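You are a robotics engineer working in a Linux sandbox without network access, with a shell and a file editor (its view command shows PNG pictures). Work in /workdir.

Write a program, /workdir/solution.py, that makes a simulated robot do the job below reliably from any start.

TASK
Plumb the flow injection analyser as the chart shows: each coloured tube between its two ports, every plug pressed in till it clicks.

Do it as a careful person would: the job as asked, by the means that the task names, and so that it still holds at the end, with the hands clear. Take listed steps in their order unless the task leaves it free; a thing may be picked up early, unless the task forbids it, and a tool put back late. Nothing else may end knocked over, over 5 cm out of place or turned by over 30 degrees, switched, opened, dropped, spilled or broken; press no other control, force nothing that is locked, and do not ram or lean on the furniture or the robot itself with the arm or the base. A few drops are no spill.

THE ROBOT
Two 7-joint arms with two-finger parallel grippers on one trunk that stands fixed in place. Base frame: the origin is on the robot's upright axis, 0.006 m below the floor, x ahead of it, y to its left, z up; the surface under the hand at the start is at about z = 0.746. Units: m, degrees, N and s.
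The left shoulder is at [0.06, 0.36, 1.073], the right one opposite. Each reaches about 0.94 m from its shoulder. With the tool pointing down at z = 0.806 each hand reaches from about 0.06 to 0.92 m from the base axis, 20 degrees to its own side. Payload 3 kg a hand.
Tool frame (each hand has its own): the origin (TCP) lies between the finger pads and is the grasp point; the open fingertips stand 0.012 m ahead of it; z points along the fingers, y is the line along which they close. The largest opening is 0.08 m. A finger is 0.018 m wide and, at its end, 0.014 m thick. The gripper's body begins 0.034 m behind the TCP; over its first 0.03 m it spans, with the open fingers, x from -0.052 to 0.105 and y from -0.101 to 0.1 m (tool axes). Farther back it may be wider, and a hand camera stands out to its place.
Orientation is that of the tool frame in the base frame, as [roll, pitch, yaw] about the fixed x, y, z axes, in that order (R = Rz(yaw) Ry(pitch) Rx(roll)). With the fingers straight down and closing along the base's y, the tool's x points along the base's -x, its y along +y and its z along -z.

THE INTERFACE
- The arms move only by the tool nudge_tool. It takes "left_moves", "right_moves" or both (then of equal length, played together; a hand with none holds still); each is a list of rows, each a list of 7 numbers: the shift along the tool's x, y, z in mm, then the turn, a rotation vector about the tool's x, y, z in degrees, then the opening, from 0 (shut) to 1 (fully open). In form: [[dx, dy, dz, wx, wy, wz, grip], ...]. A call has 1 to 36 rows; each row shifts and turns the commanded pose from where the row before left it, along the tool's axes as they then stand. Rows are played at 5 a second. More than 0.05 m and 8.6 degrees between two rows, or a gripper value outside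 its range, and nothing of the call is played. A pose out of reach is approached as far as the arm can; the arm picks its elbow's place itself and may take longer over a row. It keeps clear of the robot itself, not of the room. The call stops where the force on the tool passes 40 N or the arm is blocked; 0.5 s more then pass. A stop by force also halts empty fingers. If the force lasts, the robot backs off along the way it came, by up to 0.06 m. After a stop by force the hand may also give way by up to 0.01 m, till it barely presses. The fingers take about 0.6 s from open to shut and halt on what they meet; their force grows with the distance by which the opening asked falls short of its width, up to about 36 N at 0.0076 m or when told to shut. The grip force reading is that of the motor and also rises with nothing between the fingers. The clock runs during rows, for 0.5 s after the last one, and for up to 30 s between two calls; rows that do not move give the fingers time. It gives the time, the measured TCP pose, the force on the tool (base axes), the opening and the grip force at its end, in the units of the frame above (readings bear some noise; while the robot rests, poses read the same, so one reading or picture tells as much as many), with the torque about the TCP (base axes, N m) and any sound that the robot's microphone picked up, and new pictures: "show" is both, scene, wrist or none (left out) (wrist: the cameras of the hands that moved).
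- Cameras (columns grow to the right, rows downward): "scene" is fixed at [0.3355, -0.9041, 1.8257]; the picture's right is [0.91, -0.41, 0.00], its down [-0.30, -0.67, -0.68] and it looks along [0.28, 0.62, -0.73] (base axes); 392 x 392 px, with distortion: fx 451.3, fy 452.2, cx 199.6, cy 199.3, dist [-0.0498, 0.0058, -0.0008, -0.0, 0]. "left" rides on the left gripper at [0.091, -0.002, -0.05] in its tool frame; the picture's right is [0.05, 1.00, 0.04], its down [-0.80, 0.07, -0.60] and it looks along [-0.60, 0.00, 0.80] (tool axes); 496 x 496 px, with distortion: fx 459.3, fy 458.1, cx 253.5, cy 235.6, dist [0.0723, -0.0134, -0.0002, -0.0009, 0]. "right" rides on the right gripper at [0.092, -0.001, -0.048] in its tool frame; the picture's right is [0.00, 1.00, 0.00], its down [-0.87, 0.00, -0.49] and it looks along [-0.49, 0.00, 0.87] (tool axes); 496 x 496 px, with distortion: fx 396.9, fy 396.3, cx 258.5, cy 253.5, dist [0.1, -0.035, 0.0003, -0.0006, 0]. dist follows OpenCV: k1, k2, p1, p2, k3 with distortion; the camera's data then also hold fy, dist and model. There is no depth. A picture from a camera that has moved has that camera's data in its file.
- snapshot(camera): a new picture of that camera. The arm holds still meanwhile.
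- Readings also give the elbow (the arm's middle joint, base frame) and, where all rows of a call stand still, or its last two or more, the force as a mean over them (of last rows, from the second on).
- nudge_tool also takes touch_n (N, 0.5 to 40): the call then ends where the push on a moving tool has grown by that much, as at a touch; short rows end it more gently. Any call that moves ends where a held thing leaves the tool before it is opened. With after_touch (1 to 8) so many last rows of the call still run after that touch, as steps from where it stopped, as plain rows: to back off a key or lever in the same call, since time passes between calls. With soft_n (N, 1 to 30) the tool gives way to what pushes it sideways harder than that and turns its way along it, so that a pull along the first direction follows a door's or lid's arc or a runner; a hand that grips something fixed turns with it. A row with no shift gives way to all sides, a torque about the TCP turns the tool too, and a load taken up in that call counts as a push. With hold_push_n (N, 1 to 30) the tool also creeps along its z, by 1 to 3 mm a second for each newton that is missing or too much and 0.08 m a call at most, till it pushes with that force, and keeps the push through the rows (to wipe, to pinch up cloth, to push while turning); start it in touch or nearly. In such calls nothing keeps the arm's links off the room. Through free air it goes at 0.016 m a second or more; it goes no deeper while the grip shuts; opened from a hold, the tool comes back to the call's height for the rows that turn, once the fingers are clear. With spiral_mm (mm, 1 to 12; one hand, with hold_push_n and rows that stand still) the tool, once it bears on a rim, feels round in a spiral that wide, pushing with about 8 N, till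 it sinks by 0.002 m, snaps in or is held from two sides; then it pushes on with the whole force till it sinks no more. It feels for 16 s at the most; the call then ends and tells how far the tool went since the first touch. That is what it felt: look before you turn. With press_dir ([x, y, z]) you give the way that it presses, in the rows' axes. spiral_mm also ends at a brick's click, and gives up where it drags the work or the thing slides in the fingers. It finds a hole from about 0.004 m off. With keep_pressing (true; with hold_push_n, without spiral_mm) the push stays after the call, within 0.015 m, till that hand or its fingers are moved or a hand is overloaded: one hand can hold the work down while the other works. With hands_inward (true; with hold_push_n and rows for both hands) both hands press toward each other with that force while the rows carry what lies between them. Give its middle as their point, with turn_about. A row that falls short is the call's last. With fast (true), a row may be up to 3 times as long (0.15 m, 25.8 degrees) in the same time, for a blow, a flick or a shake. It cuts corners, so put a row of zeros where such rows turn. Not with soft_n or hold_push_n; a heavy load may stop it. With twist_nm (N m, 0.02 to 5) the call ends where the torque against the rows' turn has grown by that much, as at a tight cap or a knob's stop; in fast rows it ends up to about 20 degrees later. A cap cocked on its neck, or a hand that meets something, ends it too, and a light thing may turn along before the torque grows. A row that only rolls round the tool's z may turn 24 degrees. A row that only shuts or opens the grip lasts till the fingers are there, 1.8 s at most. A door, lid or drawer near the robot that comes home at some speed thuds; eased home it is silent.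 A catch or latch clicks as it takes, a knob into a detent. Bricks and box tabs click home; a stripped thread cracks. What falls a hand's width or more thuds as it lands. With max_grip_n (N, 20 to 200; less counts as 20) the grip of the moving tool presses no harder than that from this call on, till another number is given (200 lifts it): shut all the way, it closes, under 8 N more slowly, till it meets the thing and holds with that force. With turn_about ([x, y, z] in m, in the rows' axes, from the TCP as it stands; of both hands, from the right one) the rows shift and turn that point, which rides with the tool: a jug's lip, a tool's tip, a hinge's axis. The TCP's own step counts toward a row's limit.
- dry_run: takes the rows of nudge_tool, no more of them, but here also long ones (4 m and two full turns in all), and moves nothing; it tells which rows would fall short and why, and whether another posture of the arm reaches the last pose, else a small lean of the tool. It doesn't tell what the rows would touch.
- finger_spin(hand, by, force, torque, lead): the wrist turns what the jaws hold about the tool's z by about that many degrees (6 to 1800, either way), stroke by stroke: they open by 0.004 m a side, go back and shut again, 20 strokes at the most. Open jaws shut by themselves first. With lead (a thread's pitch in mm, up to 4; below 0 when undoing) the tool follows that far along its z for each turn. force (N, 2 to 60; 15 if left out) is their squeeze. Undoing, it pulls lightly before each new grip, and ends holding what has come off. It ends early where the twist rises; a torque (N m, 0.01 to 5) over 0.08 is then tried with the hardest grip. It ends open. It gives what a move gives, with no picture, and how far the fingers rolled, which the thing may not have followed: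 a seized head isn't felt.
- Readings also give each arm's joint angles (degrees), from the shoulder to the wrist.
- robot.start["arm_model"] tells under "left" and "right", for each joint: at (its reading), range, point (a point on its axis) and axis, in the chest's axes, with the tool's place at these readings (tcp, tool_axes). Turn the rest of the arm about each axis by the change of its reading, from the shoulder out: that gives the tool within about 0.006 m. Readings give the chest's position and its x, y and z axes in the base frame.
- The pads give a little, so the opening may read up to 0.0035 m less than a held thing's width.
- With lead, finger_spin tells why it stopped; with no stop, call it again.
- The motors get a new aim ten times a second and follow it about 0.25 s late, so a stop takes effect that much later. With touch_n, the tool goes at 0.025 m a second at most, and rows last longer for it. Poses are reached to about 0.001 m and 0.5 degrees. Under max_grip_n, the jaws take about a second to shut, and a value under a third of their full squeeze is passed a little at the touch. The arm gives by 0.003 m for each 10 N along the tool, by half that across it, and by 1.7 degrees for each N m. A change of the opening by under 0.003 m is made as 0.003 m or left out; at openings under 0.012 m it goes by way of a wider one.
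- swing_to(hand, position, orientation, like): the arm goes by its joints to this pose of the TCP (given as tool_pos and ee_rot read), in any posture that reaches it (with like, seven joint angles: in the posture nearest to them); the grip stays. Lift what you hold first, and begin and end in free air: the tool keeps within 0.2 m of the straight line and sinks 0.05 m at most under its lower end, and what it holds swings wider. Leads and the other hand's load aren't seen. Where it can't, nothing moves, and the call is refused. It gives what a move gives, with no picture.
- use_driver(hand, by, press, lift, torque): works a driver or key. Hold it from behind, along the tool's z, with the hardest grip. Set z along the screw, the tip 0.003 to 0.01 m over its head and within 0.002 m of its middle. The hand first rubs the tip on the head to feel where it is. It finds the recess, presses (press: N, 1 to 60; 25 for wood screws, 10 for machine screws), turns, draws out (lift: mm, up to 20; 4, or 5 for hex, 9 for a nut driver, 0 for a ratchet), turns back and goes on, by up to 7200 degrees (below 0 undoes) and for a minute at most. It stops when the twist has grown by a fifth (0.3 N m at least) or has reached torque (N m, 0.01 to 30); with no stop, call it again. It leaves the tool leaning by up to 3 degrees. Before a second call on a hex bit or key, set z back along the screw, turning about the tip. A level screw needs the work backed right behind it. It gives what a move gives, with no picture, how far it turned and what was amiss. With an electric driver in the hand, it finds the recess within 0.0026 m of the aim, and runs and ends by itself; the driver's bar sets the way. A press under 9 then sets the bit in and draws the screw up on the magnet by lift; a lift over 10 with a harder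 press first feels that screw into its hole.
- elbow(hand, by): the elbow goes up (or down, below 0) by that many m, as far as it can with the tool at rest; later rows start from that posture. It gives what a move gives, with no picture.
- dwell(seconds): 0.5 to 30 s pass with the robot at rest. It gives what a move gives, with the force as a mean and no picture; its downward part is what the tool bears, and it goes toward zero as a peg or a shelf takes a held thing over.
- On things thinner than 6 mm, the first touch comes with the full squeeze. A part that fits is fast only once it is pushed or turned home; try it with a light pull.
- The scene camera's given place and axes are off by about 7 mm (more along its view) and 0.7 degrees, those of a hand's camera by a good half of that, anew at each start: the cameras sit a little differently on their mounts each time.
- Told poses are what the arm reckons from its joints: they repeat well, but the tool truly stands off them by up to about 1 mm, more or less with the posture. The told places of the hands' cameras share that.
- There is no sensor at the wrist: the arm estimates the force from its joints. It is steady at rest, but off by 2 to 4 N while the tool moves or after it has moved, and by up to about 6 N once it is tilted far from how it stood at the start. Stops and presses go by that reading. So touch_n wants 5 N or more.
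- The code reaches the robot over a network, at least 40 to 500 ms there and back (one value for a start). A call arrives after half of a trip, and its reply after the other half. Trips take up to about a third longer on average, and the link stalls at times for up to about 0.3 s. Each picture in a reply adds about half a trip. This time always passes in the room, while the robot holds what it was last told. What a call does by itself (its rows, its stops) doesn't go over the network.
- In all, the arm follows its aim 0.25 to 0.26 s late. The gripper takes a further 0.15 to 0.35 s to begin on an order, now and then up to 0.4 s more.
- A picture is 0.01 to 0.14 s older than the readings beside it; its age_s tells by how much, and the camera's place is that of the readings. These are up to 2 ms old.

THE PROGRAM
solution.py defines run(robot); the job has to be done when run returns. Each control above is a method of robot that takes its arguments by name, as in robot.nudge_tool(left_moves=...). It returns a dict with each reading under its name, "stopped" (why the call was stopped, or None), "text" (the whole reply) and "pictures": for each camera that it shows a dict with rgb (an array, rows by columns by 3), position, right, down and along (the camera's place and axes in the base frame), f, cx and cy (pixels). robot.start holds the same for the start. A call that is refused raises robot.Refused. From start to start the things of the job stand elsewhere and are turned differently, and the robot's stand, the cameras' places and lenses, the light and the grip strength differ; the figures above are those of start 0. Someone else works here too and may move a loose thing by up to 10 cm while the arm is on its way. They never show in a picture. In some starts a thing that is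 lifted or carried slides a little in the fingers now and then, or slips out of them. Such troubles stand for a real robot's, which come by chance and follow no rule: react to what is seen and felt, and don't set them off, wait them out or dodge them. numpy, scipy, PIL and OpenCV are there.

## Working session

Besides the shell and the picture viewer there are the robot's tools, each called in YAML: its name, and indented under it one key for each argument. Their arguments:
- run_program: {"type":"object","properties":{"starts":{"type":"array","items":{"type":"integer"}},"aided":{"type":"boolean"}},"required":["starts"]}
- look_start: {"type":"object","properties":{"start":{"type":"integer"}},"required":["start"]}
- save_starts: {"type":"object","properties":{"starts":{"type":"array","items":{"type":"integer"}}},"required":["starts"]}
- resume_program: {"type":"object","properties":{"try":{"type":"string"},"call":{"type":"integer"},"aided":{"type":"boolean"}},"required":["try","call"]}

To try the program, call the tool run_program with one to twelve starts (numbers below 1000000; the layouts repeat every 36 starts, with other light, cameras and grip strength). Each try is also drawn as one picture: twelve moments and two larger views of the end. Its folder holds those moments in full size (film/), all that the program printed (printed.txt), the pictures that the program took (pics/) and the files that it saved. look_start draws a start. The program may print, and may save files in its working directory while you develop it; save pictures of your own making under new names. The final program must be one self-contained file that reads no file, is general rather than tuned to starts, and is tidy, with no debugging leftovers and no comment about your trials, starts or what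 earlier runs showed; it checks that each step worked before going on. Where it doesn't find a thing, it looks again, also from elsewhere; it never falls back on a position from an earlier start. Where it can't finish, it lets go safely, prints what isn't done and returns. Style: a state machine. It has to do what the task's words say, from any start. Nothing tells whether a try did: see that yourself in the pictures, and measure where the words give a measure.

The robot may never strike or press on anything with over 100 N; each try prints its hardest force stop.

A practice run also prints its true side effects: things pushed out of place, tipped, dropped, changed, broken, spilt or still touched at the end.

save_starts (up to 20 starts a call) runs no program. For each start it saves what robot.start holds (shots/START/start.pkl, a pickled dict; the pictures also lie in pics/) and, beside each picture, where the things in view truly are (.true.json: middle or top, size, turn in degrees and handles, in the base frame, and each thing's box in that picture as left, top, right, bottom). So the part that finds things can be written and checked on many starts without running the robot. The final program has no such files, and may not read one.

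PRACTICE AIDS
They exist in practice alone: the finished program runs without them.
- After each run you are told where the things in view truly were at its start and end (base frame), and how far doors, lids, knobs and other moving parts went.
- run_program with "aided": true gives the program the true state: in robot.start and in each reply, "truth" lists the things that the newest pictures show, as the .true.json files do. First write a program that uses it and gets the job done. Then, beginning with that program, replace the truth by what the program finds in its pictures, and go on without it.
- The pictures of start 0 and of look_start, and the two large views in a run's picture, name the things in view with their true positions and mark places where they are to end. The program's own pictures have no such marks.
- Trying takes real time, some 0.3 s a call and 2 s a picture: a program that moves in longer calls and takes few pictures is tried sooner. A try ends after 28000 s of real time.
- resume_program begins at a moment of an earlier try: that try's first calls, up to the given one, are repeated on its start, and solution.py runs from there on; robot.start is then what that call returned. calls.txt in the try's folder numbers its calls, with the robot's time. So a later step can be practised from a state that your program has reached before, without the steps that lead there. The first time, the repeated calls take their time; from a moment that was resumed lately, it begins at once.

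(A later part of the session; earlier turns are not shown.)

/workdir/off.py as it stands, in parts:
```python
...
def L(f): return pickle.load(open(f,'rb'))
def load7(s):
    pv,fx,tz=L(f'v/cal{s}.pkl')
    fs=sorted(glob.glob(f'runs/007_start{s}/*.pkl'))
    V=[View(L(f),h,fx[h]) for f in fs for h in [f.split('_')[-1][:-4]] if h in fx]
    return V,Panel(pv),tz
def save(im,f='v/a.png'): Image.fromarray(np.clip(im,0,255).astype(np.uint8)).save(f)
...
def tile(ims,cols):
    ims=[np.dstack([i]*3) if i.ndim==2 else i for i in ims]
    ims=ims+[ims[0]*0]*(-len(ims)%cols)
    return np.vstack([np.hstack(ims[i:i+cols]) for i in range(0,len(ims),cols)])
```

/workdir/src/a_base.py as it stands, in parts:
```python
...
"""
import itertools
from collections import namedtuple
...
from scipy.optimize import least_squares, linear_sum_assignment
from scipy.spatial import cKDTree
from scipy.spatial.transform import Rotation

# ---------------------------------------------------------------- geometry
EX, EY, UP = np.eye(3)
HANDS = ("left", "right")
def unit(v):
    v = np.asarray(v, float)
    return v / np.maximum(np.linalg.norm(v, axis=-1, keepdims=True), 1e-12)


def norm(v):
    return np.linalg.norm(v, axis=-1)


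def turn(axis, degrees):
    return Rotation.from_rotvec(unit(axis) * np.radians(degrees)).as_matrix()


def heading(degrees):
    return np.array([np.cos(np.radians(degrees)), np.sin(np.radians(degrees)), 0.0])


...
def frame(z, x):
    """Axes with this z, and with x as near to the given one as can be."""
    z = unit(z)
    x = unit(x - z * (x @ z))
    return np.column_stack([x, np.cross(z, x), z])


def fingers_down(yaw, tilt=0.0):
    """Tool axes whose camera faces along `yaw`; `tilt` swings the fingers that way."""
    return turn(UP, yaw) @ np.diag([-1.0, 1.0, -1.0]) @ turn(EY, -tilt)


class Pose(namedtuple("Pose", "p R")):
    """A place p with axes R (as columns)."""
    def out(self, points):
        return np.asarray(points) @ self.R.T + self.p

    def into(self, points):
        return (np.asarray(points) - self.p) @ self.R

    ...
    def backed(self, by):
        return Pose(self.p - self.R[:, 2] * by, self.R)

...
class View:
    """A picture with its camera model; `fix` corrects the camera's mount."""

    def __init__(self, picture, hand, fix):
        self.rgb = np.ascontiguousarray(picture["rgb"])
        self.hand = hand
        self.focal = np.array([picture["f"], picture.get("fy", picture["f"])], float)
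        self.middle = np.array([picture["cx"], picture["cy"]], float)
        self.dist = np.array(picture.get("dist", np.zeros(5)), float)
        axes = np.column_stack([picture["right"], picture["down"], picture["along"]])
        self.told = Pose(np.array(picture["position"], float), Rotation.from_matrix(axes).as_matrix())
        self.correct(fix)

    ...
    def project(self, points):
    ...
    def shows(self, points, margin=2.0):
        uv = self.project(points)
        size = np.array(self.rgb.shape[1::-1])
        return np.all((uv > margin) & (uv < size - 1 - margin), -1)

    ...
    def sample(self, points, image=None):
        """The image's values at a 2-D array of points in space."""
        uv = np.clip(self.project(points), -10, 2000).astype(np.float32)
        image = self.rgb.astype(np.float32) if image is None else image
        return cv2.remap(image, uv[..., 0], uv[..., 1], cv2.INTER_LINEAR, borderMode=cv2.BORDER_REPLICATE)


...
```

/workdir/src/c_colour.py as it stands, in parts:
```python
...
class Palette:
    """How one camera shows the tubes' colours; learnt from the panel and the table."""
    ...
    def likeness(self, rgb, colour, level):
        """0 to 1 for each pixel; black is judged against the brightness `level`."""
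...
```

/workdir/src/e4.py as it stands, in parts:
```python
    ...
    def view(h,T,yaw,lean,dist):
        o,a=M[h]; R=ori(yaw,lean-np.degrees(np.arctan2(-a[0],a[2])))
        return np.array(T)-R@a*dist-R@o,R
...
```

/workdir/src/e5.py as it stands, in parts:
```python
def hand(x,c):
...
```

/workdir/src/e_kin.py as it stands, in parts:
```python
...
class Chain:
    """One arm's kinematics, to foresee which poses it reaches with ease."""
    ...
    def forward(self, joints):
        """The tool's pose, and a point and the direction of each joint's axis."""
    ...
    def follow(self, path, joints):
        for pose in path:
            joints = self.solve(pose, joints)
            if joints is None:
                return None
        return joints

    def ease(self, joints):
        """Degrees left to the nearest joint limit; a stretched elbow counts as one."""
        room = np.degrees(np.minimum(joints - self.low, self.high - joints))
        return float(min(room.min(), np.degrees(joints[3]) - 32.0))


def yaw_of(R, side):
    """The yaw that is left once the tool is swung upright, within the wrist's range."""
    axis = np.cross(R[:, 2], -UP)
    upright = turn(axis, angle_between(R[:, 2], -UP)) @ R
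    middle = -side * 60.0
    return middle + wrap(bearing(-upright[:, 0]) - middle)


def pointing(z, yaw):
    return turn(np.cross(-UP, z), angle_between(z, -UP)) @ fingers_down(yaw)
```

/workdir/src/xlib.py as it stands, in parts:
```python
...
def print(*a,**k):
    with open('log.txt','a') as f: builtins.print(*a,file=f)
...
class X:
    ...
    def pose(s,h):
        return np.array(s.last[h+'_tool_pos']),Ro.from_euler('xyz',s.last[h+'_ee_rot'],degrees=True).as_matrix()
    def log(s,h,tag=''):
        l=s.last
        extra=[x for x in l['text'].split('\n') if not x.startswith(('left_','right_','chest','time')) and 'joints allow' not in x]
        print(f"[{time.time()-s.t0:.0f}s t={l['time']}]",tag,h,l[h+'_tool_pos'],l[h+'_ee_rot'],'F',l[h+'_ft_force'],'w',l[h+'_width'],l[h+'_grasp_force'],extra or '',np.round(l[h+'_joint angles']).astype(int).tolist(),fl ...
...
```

View /workdir/v/a.png

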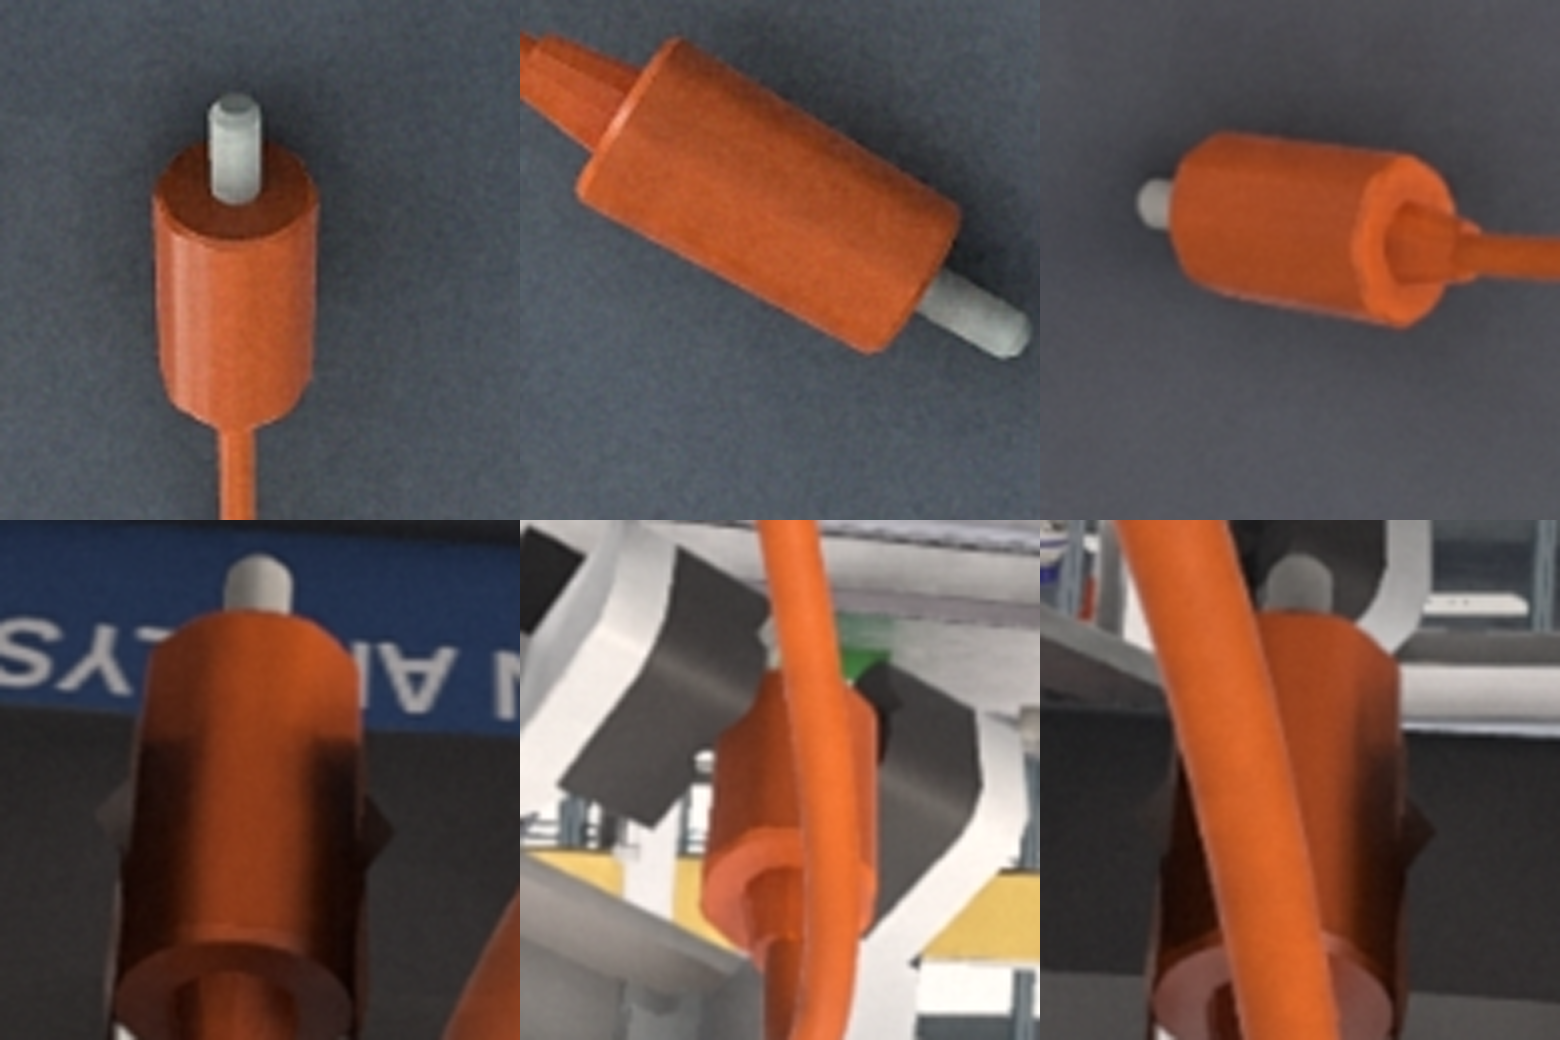

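```bash
cd /workdir; cat > src/d_plug.py <<'E'
# ---------------------------------------------------------------- plugs

# A plug's frame sits in the middle of its body, with z toward the tip.
BODY_RADIUS, BODY_HALF = 0.007, 0.0113
TIP_RADIUS, TIP_LENGTH = 0.0021, 0.009
TUBE_LENGTH = 0.21

Fit = namedtuple("Fit", "plug score scores")


def outline_marks():
    """Marks on a plug's outline: place along it, radius, angle round it, and which end (0: a side)."""
    tip = BODY_HALF + TIP_LENGTH
    marks = [(t, BODY_RADIUS, a, 0) for t in np.linspace(-0.85, 0.85, 8) * BODY_HALF for a in (0, 180)]
    marks += [(end * (BODY_HALF - 0.0001), BODY_RADIUS - 0.0002, a, end)
              for end in (-1, 1) for a in (20, 36, 50, 63, 117, 130, 144, 160)]
    marks += [(tip - t, TIP_RADIUS, a, 0) for t in (0.0015, 0.003, 0.006) for a in (0, 180)]
    marks += [(tip - 0.0002, TIP_RADIUS - 0.0004, a, 1) for a in (35, 70, 90, 110, 145)]
    return np.array(marks).T


MARKS = outline_marks()
ON_TIP = MARKS[1] <= TIP_RADIUS


class Witness:
    """Judges by one view how well a plug of one colour fits at given poses."""

    def __init__(self, view, palette, colour, scale):
        self.view, self.scale, self.black = view, scale, colour == "black"
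        rgb = cv2.GaussianBlur(view.rgb.astype(np.float32), (0, 0), 0.7)
        like = palette.likeness(rgb, colour, np.median(rgb))
        self.image = np.dstack([like, np.log(rgb.mean(-1) + 12.0)])

    def outline(self, middles, axes):
        """For each pose, the marks' places and their outward directions across the line of sight."""
        along, radius, angle, end = MARKS[:, :, None]
        axes = axes[:, None]
        cores = middles[:, None] + axes * along * self.scale
        sight = unit(cores - self.view.eye.p)
        facing = (sight * axes).sum(-1, keepdims=True)
        side, away, ahead = unit(np.cross(axes, sight)), unit(sight - facing * axes), unit(axes - facing * sight)
        cos, sin = np.cos(np.radians(angle)), np.sin(np.radians(angle)) * end
        places = cores + radius * self.scale * (cos * side - sin * np.sign(facing) * away)
        return places, unit(cos * (np.abs(facing) + 0.05) * side + sin * ahead)

    def weights(self, middle, axis):
        """Which marks can be judged: those in the picture and not behind a hand."""
        places, outward = (part[0] for part in self.outline(middle[None], axis[None]))
        eye = self.view.eye.p
        seen = self.view.shows(places, 3.0)
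        for body in self.view.bodies:
            seen &= ~body.hides(eye, places - 0.001 * outward)
            if self.black:
                seen &= ON_TIP | ~body.hides(eye, eye + 1.5 * (places + 0.001 * outward - eye), PADS)
        return seen.astype(float)

    def judge(self, middles, axes, blur):
        """For each pose and mark, how much the picture changes across the outline as it should."""
        places, outward = self.outline(middles, axes)
        blur = max(blur, 1.3 * norm(middles[0] - self.view.eye.p) / self.view.focal[0])
        step = outward * np.where(ON_TIP, min(blur, 0.0016), blur)[:, None]
        inner, outer = (self.view.sample(places + way * step, self.image) for way in (-1, 1))
        contrast = outer[..., 1] - inner[..., 1]
        body = inner[..., 0] - outer[..., 0]
        if self.black:
            body = np.tanh(contrast / 0.45) * (0.4 + 0.6 * inner[..., 0])
        tip = (1 - inner[..., 0]) * np.maximum(np.tanh(np.abs(contrast) / 0.35), outer[..., 0])
        return np.where(ON_TIP, tip, body)


def fit_plug(witnesses, guess, spread, seeds=1):
    """The plug's pose that suits the views best, searched round a guess.

    `spread` tells how unsure the guess is: along its x, y and z, and in its lean toward x and y.
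    """
    rng = np.random.default_rng(0)
    spread = np.array([*spread[:3], *np.radians(spread[3:])])
    grain = np.array([1, 1, 1, 1 / BODY_HALF, 1 / BODY_HALF]) / spread

    def poses(u):
        by = u * spread
        return guess.out(by[:, :3]), unit(np.column_stack([by[:, 3:], np.ones(len(u))])) @ guess.R.T

    def judge(u, about, blur):
        middle, axis = (part[0] for part in poses(about[None]))
        weights = [witness.weights(middle, axis) for witness in witnesses]
        sums = np.array([witness.judge(*poses(u), blur) @ weight for witness, weight in zip(witnesses, weights)])
        counts = np.sum(weights, axis=1)
        return sums.sum(0) / max(counts.sum(), 15.0), sums[counts >= 12] / counts[counts >= 12, None]

    def refine(mean):
        cover = np.diag(np.minimum(0.003 * grain, 1.0) ** 2)
        for blur in np.geomspace(0.003, 0.0001, 14):
            u = rng.multivariate_normal(mean, cover, 140)
            best = u[np.argsort(judge(u, mean, blur)[0] - 0.004 * (u * u).sum(1))[-18:]]
            cover = 0.3 * cover + 0.8 * (best - mean).T @ (best - mean) / len(best)
            mean = best.mean(0)
        score, scores = judge(mean[None], mean, 0.0008)
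        middle, axis = (part[0] for part in poses(mean[None]))
        return Fit(Pose(middle, frame(axis, guess.R[:, 0])), float(score[0] - 0.004 * mean @ mean), scores[:, 0])

    starts = [np.zeros(5)]
    if seeds > 1:
        u = rng.normal(size=(1500 * seeds, 5)) * [1, 1, 1, 0.5, 0.5]
        u = u[np.argsort(0.004 * (u * u).sum(1) - judge(u, starts[0], 0.004)[0])]
        while len(starts) < seeds and len(u):
            starts.append(u[0])
            u = u[norm((u - u[0]) / grain) > 0.01]
    return max((refine(start) for start in starts), key=lambda fit: fit.score)


E
cat > src/f_body.py <<'E'
# ---------------------------------------------------------------- solids


def box_edges(low, high, step=0.009):
    """Points along the twelve edges of a box."""
    points = []
    for axis in range(3):
        count = int((high[axis] - low[axis]) / step) + 2
        lines = [np.linspace(low[i], high[i], count if i == axis else 2) for i in range(3)]
        points += itertools.product(*lines)
    return np.array(points)


class Body:
    """A solid made of boxes (low and high corners in its own frame) and of balls (place, radius)."""

    def __init__(self, pose, boxes=(), balls=(), edges=()):
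        self.pose = pose
        self.boxes = np.array(boxes, float).reshape(-1, 2, 3)
        self.balls = np.array(balls, float).reshape(-1, 4)
        edges = pose.out(np.reshape(edges, (-1, 3)))
        self.hull = np.vstack([np.column_stack([edges, np.zeros(len(edges))]), self.balls])

    @classmethod
    def block(cls, pose, low, high):
        return cls(pose, [(low, high)], edges=box_edges(low, high, 0.015))

    def clearance(self, balls):
        """How far the nearest of these balls stays from this body."""
        gaps = cdist(balls[:, :3], self.balls[:, :3]) - self.balls[:, 3]
        local = self.pose.into(balls[:, :3])[:, None]
        beyond = np.maximum(self.boxes[:, 0] - local, local - self.boxes[:, 1])
        gaps = np.hstack([gaps, norm(np.maximum(beyond, 0)) + np.minimum(beyond.max(-1), 0)])
        return float((gaps - balls[:, 3:]).min(initial=1.0))

    def gap(self, other):
        return min(self.clearance(other.hull), other.clearance(self.hull))

    def lowest(self):
        return float((self.hull[:, 2] - self.hull[:, 3]).min())

    def hides(self, eye, points, which=slice(None)):
        """Whether one of the boxes lies between the eye and each point."""
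        eye = self.pose.into(eye)
        rays = (self.pose.into(points) - eye)[:, None, None]
        hits = (self.boxes[which] - eye) / np.where(np.abs(rays) < 1e-9, 1e-9, rays)
        enters, leaves = hits.min(2).max(-1), hits.max(2).min(-1)
        return np.any((enters < leaves) & (enters > 0.1) & (enters < 1.0), axis=1)


PADS = slice(0, 2)
FULL_OPENING, FINGERTIP = 0.08, 0.012


@functools.lru_cache(None)
def hand_shape(opening_mm):
    """The hand's boxes in the tool frame, and points along their edges."""
    pad = opening_mm / 2 + 0.6
    boxes = np.array([
        [(-9, pad, -9), (9, pad + 14, 12)], [(-9, -pad - 14, -9), (9, -pad, 12)],
        [(-11, pad + 4, -34), (11, pad + 26, -9)], [(-11, -pad - 26, -34), (11, -pad - 4, -9)],
        [(-24, -105, -100), (24, 105, -34)],  # palm
        [(-55, -19, -90), (-24, 19, -47)],  # cable box
        [(70, -23, -92), (113, 23, -45)],  # camera
        [(20, -9, -103), (80, 9, -64)],  # its bracket
        [(-32, -100, -162), (32, 100, -113)],  # grip on the wrist
    ]) / 1000
    return boxes, np.vstack([box_edges(*box) for box in boxes])


def arm_body(chain, joints, tool, opening):
    """The hand at this pose, with its wrist and arm as strings of balls."""
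    _, at, axes = chain.forward(joints)
    aside = -axes[5]
    strings = [
        (tool.backed(0.125).p, tool.backed(0.24).p, 0.05, 5),
        (at[6], at[5], 0.064, 3),
        (at[5], at[5] + 0.075 * aside, 0.064, 3),
        (at[5] + 0.085 * aside, at[5] + 0.5 * (at[3] - at[5]) + 0.03 * aside, 0.055, 5),
        (at[5] + 0.5 * (at[3] - at[5]), at[3], 0.085, 4),
        (at[3], at[0], 0.12, 4),
    ]
    balls = [(*place, radius) for a, b, radius, count in strings for place in np.linspace(a, b, count)]
    boxes, edges = hand_shape(round(1000 * opening))
    return Body(tool, boxes, balls, edges)


E
python - <<'E'
s=open('/workdir/src/a_base.py').read()
s=s.replace('import itertools','import functools\nimport itertools').replace('from scipy.spatial import cKDTree\n','from scipy.spatial import cKDTree\nfrom scipy.spatial.distance import cdist\n')
s=s.replace('def __init__(self, picture, hand, fix):','def __init__(self, picture, hand, fix, bodies=()):').replace('        self.hand = hand\n','        self.hand, self.bodies = hand, bodies\n')
s=s.replace('''`fix` corrects the camera's mount."""''','''`fix` corrects the camera's mount; `bodies` are the arms then."""''')
open('/workdir/src/a_base.py','w').write(s)
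E
cat >> off.py <<'E'
def tool_of(st,h): return Pose(np.array(st[h+'_tool_pos']),Rotation.from_euler('xyz',st[h+'_ee_rot'],degrees=True).as_matrix())
def hands_of(st): return [Body(tool_of(st,h),hand_shape(round(st[h+'_width']*1000))[0]) for h in HANDS]
def draw(w,plug,size=360,half=None,others=()):
    v=w.view; c=v.project(plug.p+plug.R[:,2]*.004); half=half or max(12,0.026*v.focal[0]/norm(plug.p-v.eye.p))
    k=size/2/half; M=np.array([[k,0,size/2-k*c[0]],[0,k,size/2-k*c[1]]])
    im=cv2.warpAffine(v.rgb,M,(size,size),flags=cv2.INTER_CUBIC)
    for q,col in [(o,(255,255,0)) for o in others]+[(plug,None)]:
        P=w.outline(q.p[None],q.R[None,:,2])[0][0]; wt=w.weights(q.p,q.R[:,2])
        for u,x in zip(v.project(P)*k+M[:,2],wt): cv2.circle(im,tuple(np.clip(u,-999,999).round().astype(int).tolist()),1 if col else 2,col or ((0,255,0) if x else (255,0,255)),-1)
    return im
def label(im,t):
    for i,l in enumerate(t.split('\n')):
        cv2.putText(im,l,(3,12+13*i),0,0.42,(0,0,0),3);cv2.putText(im,l,(3,12+13*i),0,0.42,(255,255,255),1)
    return im
E
python - <<'E'
from off import *
V,p,tz=load7(0); fx=L('v/cal0.pkl')[1]
pal={h:Palette([v for v in V if v.hand==h],p) for h in HANDS}
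def W(f):
    d=L(f'runs/{f}.pkl');h=f.split('_')[-1]
    return Witness(View(d,h,fx[h],hands_of(d['state'])),pal[h],'orange',p.scale),d
ims=[]
def go(fs,guess,spread,seeds=1,rel=None):
    ws=[W(f)[0] for f in fs];t=time.time();r=fit_plug(ws,guess,spread,seeds)
    tr=[(o['centre'],o['yaw'],o.get('tilt')) for o in W(fs[0])[1]['truth'] or [] if o['name'].startswith('orange l')]
    print(fs,r.plug.p+r.plug.R[:,2]*.0017,r.plug.R[:,2],round(r.score,2),r.scores,'%.2fs'%(time.time()-t),tr, rel and (rel.into(r.plug.p)*1000,r.plug.R[:,2]@rel.R))
    for w in ws: ims.append(draw(w,r.plug))
go(['008_start0/00_right'],Pose(np.array([.535,-.417,tz+.007]),frame(heading(-25),UP)),(.0005,.005,.005,2,15))
for f in ['008_start0/11_left','008_start0/10_left','009_start0/00_left','009_start0/06_left','009_start0/10_left']:
    T=tool_of(W(f)[1]['state'],'left')
    go([f],T.backed(-.01),(.002,.0003,.002,6,1),rel=T)
T=tool_of(W('008_start0/04_left')[1]['state'],'left')
go(['008_start0/04_left','008_start0/03_right'],T.backed(-.01),(.002,.0003,.002,6,1),rel=T)
go(['008_start0/03_right'],Pose(T.p-[0,0,.18],fingers_down(0)),(.03,.03,.02,15,15),6)
T=tool_of(W('008_start0/01_left')[1]['state'],'right')
go(['008_start0/01_left'],Pose(T.out([-.0137,0,.0065]),frame(T.R[:,0],T.R[:,2])),(.002,.001,.002,8,2),rel=T)
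save(tile(ims,5))
E
```

```text
['008_start0/00_right'] [ 0.5329 -0.4191  0.7535] [ 0.8433 -0.5365  0.0308] 0.94 [0.9508] 0.06s [([0.559, -0.379, 0.753], -123.0, 90), ([0.533, -0.42, 0.753], -123.0, 90)] None
['008_start0/11_left'] [0.5514 0.0437 0.8293] [-0.0623 -0.0315 -0.9976] 0.8 [0.8075] 0.07s [([0.437, 0.073, 0.756], -67.0, 60), ([0.549, 0.045, 0.832], -142.0, 3)] (array([-3.3729,  0.059 , 10.5244]), array([-0.003 , -0.0022,  1.    ]))
['008_start0/10_left'] [0.4717 0.097  0.8425] [-0.0789 -0.0022 -0.9969] 0.81 [0.8212] 0.06s [([0.419, 0.082, 0.756], -53.0, 59), ([0.469, 0.097, 0.845], -138.0, 4)] (array([-3.3388,  0.1064, 10.6797]), array([-0.0196,  0.0038,  0.9998]))
['009_start0/00_left'] [ 0.6287 -0.0208  0.8151] [ 0.0007  0.0043 -1.    ] 0.64 [0.6534] 0.06s [([0.489, 0.04, 0.757], -54.0, 54), ([0.625, -0.02, 0.817], -140.0, 1)] (array([-3.7256,  0.1118, 11.1483]), array([0.0025, 0.0043, 1.    ]))
['009_start0/06_left'] [ 0.6288 -0.021   0.8022] [-0.2693  0.0999 -0.9579] 0.7 [0.7486] 0.07s [([0.49, 0.04, 0.756], -59.0, 60), ([0.627, -0.021, 0.804], -142.0, 7)] (array([-1.2864,  0.5795,  9.3129]), array([0.2973, 0.0034, 0.9548]))
['009_start0/10_left'] [ 0.6285 -0.0211  0.8026] [-0.2646  0.1057 -0.9585] 0.69 [0.7348] 0.06s [([0.49, 0.041, 0.756], -61.0, 60), ([0.627, -0.021, 0.804], -143.0, 6)] (array([-1.5316,  0.3642,  8.4037]), array([0.2882, 0.01  , 0.9575]))
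['008_start0/04_left', '008_start0/03_right'] [ 0.4205 -0.0011  1.0208] [ 0.1759 -0.7739 -0.6084] 0.66 [0.6446 0.7255] 0.09s [([0.427, 0.058, 0.844], -18.0, 10), ([0.42, -0.001, 1.021], 175.0, 51)] (array([-0.5053,  0.0963,  9.5687]), array([-0.0452, -0.0286,  0.9986]))
['008_start0/03_right'] [0.4271 0.0613 0.8413] [ 0.1588  0.0118 -0.9872] 0.69 [0.7089] 0.37s [([0.427, 0.058, 0.844], -18.0, 10), ([0.42, -0.001, 1.021], 175.0, 51)] None
['008_start0/01_left'] [ 0.4218 -0.0011  1.0203] [ 0.2261 -0.7462 -0.6262] 0.64 [0.6492] 0.06s [([0.428, 0.061, 0.846], -19.0, 10), ([0.421, -0.001, 1.021], 176.0, 51)] (array([-13.1139,  -1.0671,   7.6521]), array([ 0.9994, -0.0322, -0.008 ]))
```

View /workdir/v/a.png

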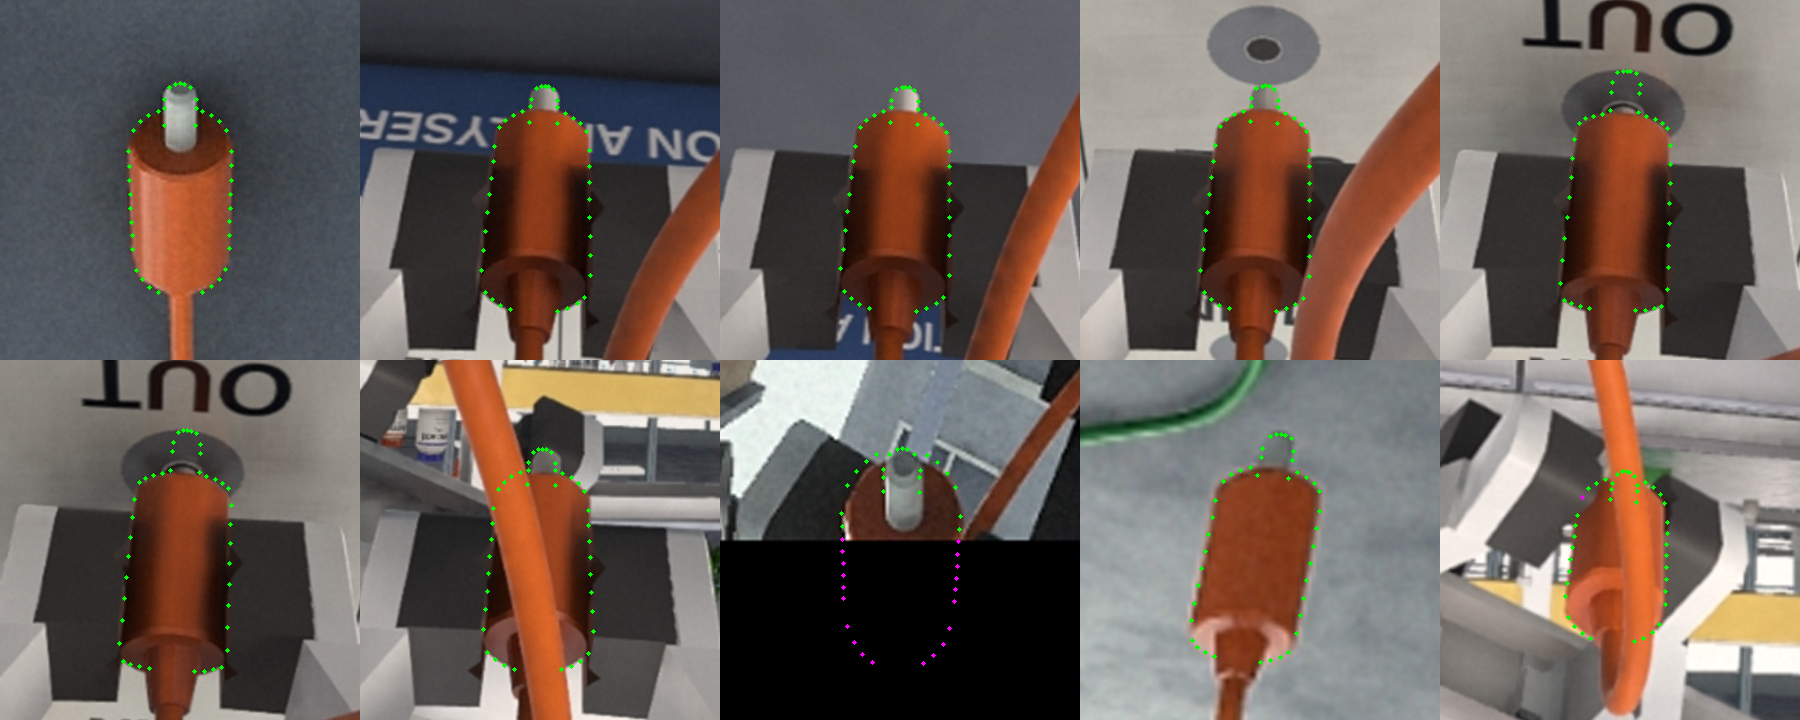

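```bash
cd /workdir; sed -i 's/^BODY_RADIUS, BODY_HALF = .*/BODY_RADIUS, BODY_HALF = 0.00675, 0.011/' src/d_plug.py; cat > t_v.py <<'E'
from off import *
st=L('shots/0/start.pkl')
chest=Pose(np.array(st['chest position']),np.array(st['chest axes']).T)
C={h:Chain(st['arm_model'][h],chest) for h in HANDS}
def ik(h,pose):
    s=1 if h=='left' else -1;c=C[h];y=yaw_of(pose.R,s)
    path=[Pose(c.tool.p+(pose.p-c.tool.p)*t,pointing(unit(-UP*(1-t)+pose.R[:,2]*t),y*t)) for t in np.linspace(0,1,8)]
    return c.follow(path,c.home)
def rear(plug,sl):
    R=plug.R@turn(EY,-sl); return Pose(plug.out([0,0,-.0045-.006*abs(np.sin(np.radians(sl)))]),R).backed(.0055)
def front(plug,sl,roll=0):
    R=plug.R@turn(UP,roll)@turn(EY,-90-sl); return Pose(plug.out([0,0,.013]),R).backed(.006)
def show(h,q): return None if q is None else (np.degrees(q).round().astype(int).tolist(),round(C[h].ease(q)))
def nof(b): 
    bx=b.boxes[4:]; return Body(b.pose,bx,b.balls,np.vstack([box_edges(*x) for x in bx]))
if __name__=='__main__':
  for sl in (0,8,15):
    for roll in (-45,-30,0,30,45):
        plug=Pose(np.array([.45,0,1.1]),fingers_down(90,-50))
        F,H=rear(plug,sl),front(plug,0,roll);qf,qh=ik('left',F),ik('right',H)
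        a,b=arm_body(C['left'],qf,F,.0126),arm_body(C['right'],qh,H,.0126)
        print(sl,roll,round(a.gap(b)*1000,1),round(nof(a).gap(nof(b))*1000,1),show('left',qf),show('right',qh))
  for P in [(.45,0,1.1),(.55,-.1,.92),(.65,.1,.92),(.7,-.1,.92),(.75,0,.92)]:
    for yaw in (50,70,90,110):
      for t in (-40,-55):
        plug=Pose(np.array(P),fingers_down(yaw,t))
        F,H=rear(plug,0),front(plug,0,0);qf,qh=ik('left',F),ik('right',H)
        g=None if qf is None or qh is None else round(nof(arm_body(C['left'],qf,F,.0126)).gap(nof(arm_body(C['right'],qh,H,.0126)))*1000)
        print(P,yaw,t,g,show('left',qf),show('right',qh))
E
python t_v.py; grep -h -E "left|right" runs/008_start0/log.txt | grep -v snap | cut -c1-200 | sed -E 's/F \[[^]]*\]//' | head -30
```

```text
0 -45 0.0 2.0 ([20, -15, 13, 138, 68, 47, 78], 36) ([11, 12, 14, 106, 43, 97, -90], 68)
0 -30 0.0 10.3 ([20, -15, 13, 138, 68, 47, 78], 36) ([14, 2, 12, 118, 46, 81, -91], 56)
0 0 2.0 4.0 ([20, -15, 13, 138, 68, 47, 78], 36) ([25, -14, 9, 137, 53, 45, -91], 37)
0 30 0.0 10.2 ([20, -15, 13, 138, 68, 47, 78], 36) ([56, -16, -5, 150, 53, -4, -83], 24)
0 45 0.0 2.0 ([20, -15, 13, 138, 68, 47, 78], 36) ([6, -17, 41, 157, 13, -20, -37], 13)
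8 -45 -0.9 -0.9 ([20, -15, 14, 136, 56, 46, 88], 31) ([11, 12, 14, 106, 43, 97, -90], 68)
8 -30 -0.6 -0.6 ([20, -15, 14, 136, 56, 46, 88], 31) ([14, 2, 12, 118, 46, 81, -91], 56)
8 0 -10.1 -10.1 ([20, -15, 14, 136, 56, 46, 88], 31) ([25, -14, 9, 137, 53, 45, -91], 37)
8 30 -0.6 -0.6 ([20, -15, 14, 136, 56, 46, 88], 31) ([56, -16, -5, 150, 53, -4, -83], 24)
8 45 -0.9 -0.9 ([20, -15, 14, 136, 56, 46, 88], 31) ([6, -17, 41, 157, 13, -20, -37], 13)
15 -45 -4.0 -4.0 ([20, -14, 15, 135, 46, 47, 97], 22) ([11, 12, 14, 106, 43, 97, -90], 68)
15 -30 -9.8 -9.8 ([20, -14, 15, 135, 46, 47, 97], 22) ([14, 2, 12, 118, 46, 81, -91], 56)
15 0 -22.5 -22.5 ([20, -14, 15, 135, 46, 47, 97], 22) ([25, -14, 9, 137, 53, 45, -91], 37)
15 30 -9.8 -9.8 ([20, -14, 15, 135, 46, 47, 97], 22) ([56, -16, -5, 150, 53, -4, -83], 24)
15 45 -4.0 -4.0 ([20, -14, 15, 135, 46, 47, 97], 22) ([6, -17, 41, 157, 13, -20, -37], 13)
(0.45, 0, 1.1) 50 -40 4 ([16, -1, 13, 117, 41, 76, 64], 55) ([62, -15, -8, 147, 74, -5, -73], 27)
(0.45, 0, 1.1) 50 -55 4 ([13, 3, 12, 117, 52, 84, 57], 57) ([30, -19, 14, 147, 26, 18, -27], 27)
(0.45, 0, 1.1) 70 -40 4 ([17, -8, 13, 128, 48, 62, 76], 43) ([36, -17, 7, 145, 77, 23, -93], 29)
(0.45, 0, 1.1) 70 -55 4 ([14, -7, 12, 130, 63, 68, 64], 44) ([30, -17, 11, 143, 42, 30, -62], 31)
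(0.45, 0, 1.1) 90 -40 4 ([20, -14, 15, 136, 53, 46, 90], 29) ([24, -14, 8, 139, 68, 46, -104], 35)
(0.45, 0, 1.1) 90 -55 4 ([19, -14, 12, 139, 75, 49, 72], 35) ([25, -14, 10, 136, 45, 45, -84], 38)
(0.45, 0, 1.1) 110 -40 4 ([23, -18, 17, 142, 54, 29, 109], 10) ([17, -7, 10, 130, 59, 65, -113], 44)
(0.45, 0, 1.1) 110 -55 4 ([28, -18, 13, 144, 88, 26, 78], 30) ([21, -8, 11, 128, 42, 60, -101], 46)
(0.55, -0.1, 0.92) 50 -40 -8 ([22, 35, 14, 95, 36, 62, 63], 56) ([20, 10, 9, 136, 128, 20, -146], 36)
(0.55, -0.1, 0.92) 50 -55 4 ([18, 40, 15, 91, 48, 70, 55], 59) ([17, 10, 17, 137, 88, 7, -103], 37)
(0.55, -0.1, 0.92) 70 -40 -4 ([22, 29, 15, 106, 47, 45, 71], 48) ([11, 10, 11, 136, 97, 33, -135], 38)
(0.55, -0.1, 0.92) 70 -55 4 ([18, 31, 16, 106, 64, 52, 56], 63) ([13, 9, 14, 136, 70, 23, -108], 38)
(0.55, -0.1, 0.92) 90 -40 -3 ([24, 25, 18, 114, 58, 27, 79], 40) ([5, 14, 12, 131, 73, 47, -133], 43)
(0.55, -0.1, 0.92) 90 -55 4 ([21, 26, 18, 114, 84, 35, 54], 60) ([8, 12, 14, 132, 56, 37, -115], 42)
(0.55, -0.1, 0.92) 110 -40 -4 ([24, 25, 23, 117, 66, 9, 89], 30) ([1, 20, 14, 122, 54, 60, -134], 52)
(0.55, -0.1, 0.92) 110 -55 2 ([24, 25, 20, 114, 113, 19, 42], 51) ([4, 16, 14, 124, 42, 50, -122], 50)
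(0.65, 0.1, 0.92) 50 -40 4 ([5, 37, 11, 89, 30, 76, 52], 57) ([5, 45, 43, 109, 35, -18, -63], 15)
(0.65, 0.1, 0.92) 50 -55 4 ([2, 45, 11, 81, 38, 88, 49], 49) ([23, 35, 16, 108, 5, 4, -21], 37)
(0.65, 0.1, 0.92) 70 -40 4 ([4, 30, 11, 102, 40, 60, 60], 59) ([13, 38, 29, 101, 74, 12, -109], 45)
(0.65, 0.1, 0.92) 70 -55 4 ([0, 35, 11, 99, 52, 70, 52], 64) ([17, 36, 23, 103, 28, 16, -63], 49)
(0.65, 0.1, 0.92) 90 -40 4 ([5, 25, 12, 112, 52, 44, 68], 51) ([13, 40, 23, 96, 58, 34, -109], 59)
(0.65, 0.1, 0.92) 90 -55 4 ([2, 27, 12, 112, 68, 53, 53], 62) ([15, 39, 22, 95, 31, 33, -84], 60)
(0.65, 0.1, 0.92) 110 -40 4 ([7, 21, 14, 119, 64, 28, 75], 44) ([12, 47, 22, 83, 44, 55, -111], 51)
(0.65, 0.1, 0.92) 110 -55 4 ([5, 22, 14, 119, 89, 37, 50], 55) ([15, 44, 21, 84, 26, 51, -97], 52)
(0.7, -0.1, 0.92) 50 -40 None None ([1, 29, 24, 111, 99, 13, -126], 46)
(0.7, -0.1, 0.92) 50 -55 None None ([1, 28, 24, 116, 41, 10, -70], 43)
(0.7, -0.1, 0.92) 70 -40 4 ([20, 53, 13, 66, 34, 61, 81], 34) ([0, 30, 19, 110, 74, 32, -118], 64)
(0.7, -0.1, 0.92) 70 -55 4 ([16, 55, 15, 66, 49, 65, 70], 34) ([1, 29, 20, 110, 43, 27, -90], 60)
(0.7, -0.1, 0.92) 90 -40 4 ([20, 45, 14, 82, 40, 41, 91], 28) ([-3, 35, 18, 101, 55, 50, -118], 64)
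(0.7, -0.1, 0.92) 90 -55 4 ([16, 45, 17, 84, 62, 42, 71], 48) ([0, 33, 18, 102, 36, 44, -102], 66)
(0.7, -0.1, 0.92) 110 -40 3 ([23, 41, 15, 91, 42, 22, 106], 13) ([-4, 43, 18, 86, 40, 68, -121], 54)
(0.7, -0.1, 0.92) 110 -55 4 ([17, 42, 22, 91, 77, 20, 69], 50) ([-1, 39, 18, 90, 28, 60, -112], 58)
(0.75, 0, 0.92) 50 -40 None None ([-3, 47, 41, 98, 52, -4, -88], 29)
(0.75, 0, 0.92) 50 -55 None None ([10, 40, 20, 99, 15, 12, -42], 45)
(0.75, 0, 0.92) 70 -40 4 ([12, 55, 12, 61, 33, 69, 76], 29) ([4, 43, 25, 93, 59, 24, -102], 56)
(0.75, 0, 0.92) 70 -55 4 ([8, 59, 13, 59, 45, 75, 69], 27) ([7, 42, 21, 92, 27, 27, -71], 57)
(0.75, 0, 0.92) 90 -40 4 ([12, 45, 12, 80, 40, 48, 84], 35) ([4, 48, 21, 82, 47, 46, -105], 50)
(0.75, 0, 0.92) 90 -55 4 ([8, 47, 14, 81, 58, 51, 69], 49) ([7, 47, 20, 80, 26, 46, -88], 48)
(0.75, 0, 0.92) 110 -40 4 ([14, 40, 14, 91, 44, 29, 97], 22) ([5, 59, 20, 60, 35, 70, -108], 28)
(0.75, 0, 0.92) 110 -55 4 ([9, 41, 18, 92, 73, 29, 68], 51) ([8, 56, 20, 62, 21, 66, -100], 30)
[2s t=2.4]  right [0.5301, -0.4199, 0.8597] [-179.9, 0.0, -109.7]  w 0.0275 0.1  [-2, 10, -6, 143, 2, 27, -79]
[3s t=4.9]  right [0.543, -0.4265, 0.8096] [180.0, 0.2, -33.1]  w 0.0275 0.0  [-16, 20, 7, 139, -6, 22, -150]
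[5s t=6.8]  right [0.5426, -0.4264, 0.7598] [180.0, 0.2, -33.2]  w 0.0275 0.1  [-14, 28, 5, 137, -9, 16, -148]
[6s t=8.0]  right [0.5428, -0.4266, 0.7596] [180.0, 0.2, -33.2]  w 0.0123 36.1  [-15, 28, 5, 137, -9, 16, -148]
[11s t=10.4]  right [0.4918, -0.3758, 1.0089] [-179.7, -0.1, -79.9]  w 0.0123 36.2  [-10, -16, 8, 145, 3, 50, -104]
[18s t=14.1]  right [0.4206, -0.0137, 1.0169] [-150.2, 40.1, -74.9]  w 0.0123 35.8  [35, -11, 13, 146, 105, 13, -144]
[18s t=14.1]  left [0.3962, 0.0887, 1.097] [-180.0, 50.2, 105.2]  w 0.08 0.1  [62, -39, -25, 161, 46, 19, -79]
[20s t=15.1]  left [0.4073, 0.0449, 1.0584] [179.5, 49.9, 104.3]  w 0.04 0.0  [81, -29, -38, 156, 61, 10, -92]
[24s t=17.1]  left [0.4182, 0.0074, 1.0275] [-179.5, 49.8, 105.5]  w 0.04 0.0  [102, -22, -53, 148, 81, 7, -109]
[27s t=18.4]  left [0.4185, 0.0078, 1.0276] [-179.6, 49.9, 105.4]  w 0.0126 35.7  [102, -22, -53, 148, 81, 7, -110]
[29s t=20.3]  right [0.421, -0.0135, 1.0175] [-150.2, 40.1, -75.4]  w 0.0283 0.1  [35, -11, 14, 146, 106, 13, -144]
[31s t=21.7]  right [0.4178, -0.0632, 1.0104] [-150.1, 40.2, -74.8]  w 0.0283 0.0  [33, -16, 10, 153, 102, 18, -146]
[31s t=21.7]  left [0.4181, 0.0076, 1.0276] [-179.5, 49.9, 105.5]  w 0.0126 36.2  [102, -22, -53, 148, 81, 7, -109]
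[38s t=24.5]  right [0.3604, -0.2704, 0.9] [180.0, -0.1, -99.9]  w 0.0283 0.1  [-4, -23, 27, 171, 19, 32, -76]
[38s t=24.5]  left [0.3798, -0.0493, 0.9894] [-180.0, 0.1, 160.1]  w 0.0126 35.5  [51, 1, 1, 130, 0, 49, 32]
[40s t=25.7]  left [0.3798, -0.0402, 0.9499] [180.0, 0.0, 160.0]  w 0.0126 35.8  [51, 4, 1, 134, 0, 43, 32]
[45s t=27.8]  left [0.4199, 0.0596, 0.8606] [180.0, 0.0, 160.0]  w 0.0126 36.1  [43, 9, -3, 144, 1, 27, 19]
[48s t=29.3]  left [0.4509, 0.1105, 0.8398] [180.0, 0.0, 160.0]  w 0.0126 36.4  [38, 12, -5, 144, 3, 24, 11]
[59s t=33.7]  right [0.3927, -0.0046, 0.8266] [-178.3, -2.7, 31.8]  w 0.0283 0.0 ['right hand out of reach, approached as far as the arm can: row 18 (row 18: the arm would meet the
[61s t=34.5]  right [0.3928, -0.0043, 0.8266] [-178.2, -2.8, 31.8]  w 0.0283 0.0 ['right hand out of reach, approached as far as the arm can: row 1 (row 1: the arm would meet the o
[63s t=35.7]  right [0.3932, -0.0041, 0.8264] [-178.0, -2.7, 32.0]  w 0.0 25.9  [8, 20, 34, 140, -27, 22, -146]
[70s t=39.0]  right [0.3917, 0.015, 0.8415] [-176.5, -6.9, -13.8]  w 0.0 25.4 ['left hand out of reach, approached as far as the arm can: row 7 (row 7: the arm would meet the other a
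[70s t=39.0]  left [0.4598, 0.1111, 0.8545] [-179.2, -4.3, 162.6]  w 0.0126 36.3 ['left hand out of reach, approached as far as the arm can: row 7 (row 7: the arm would meet the othe
[73s t=40.1]  right [0.4002, 0.0052, 0.8465] [-174.6, -7.8, -24.3]  w 0.0 25.6 ['the right wrist leant on something, up to 29 N', 'hardest press of base, trunk or arm so far: 134 N',
[73s t=40.1]  left [0.4697, 0.0979, 0.8551] [-178.3, -5.4, 162.4]  w 0.0126 36.1 ['the right wrist leant on something, up to 29 N', 'hardest press of base, trunk or arm so far: 134 N
[84s t=44.7]  left [0.549, 0.0453, 0.8417] [-177.1, -2.8, 157.8]  w 0.0126 35.9 ['the left forearm leant on something, up to 8 N', 'hardest press of base, trunk or arm so far: 134 N',
{'stopped': None, 'text': 'left hand would fall short: row 2 (row 2: the arm is stretched; short by 0.288 m and 0.0 degrees; no clear posture reaches the last pose from here)', 'left hand would fall s
```

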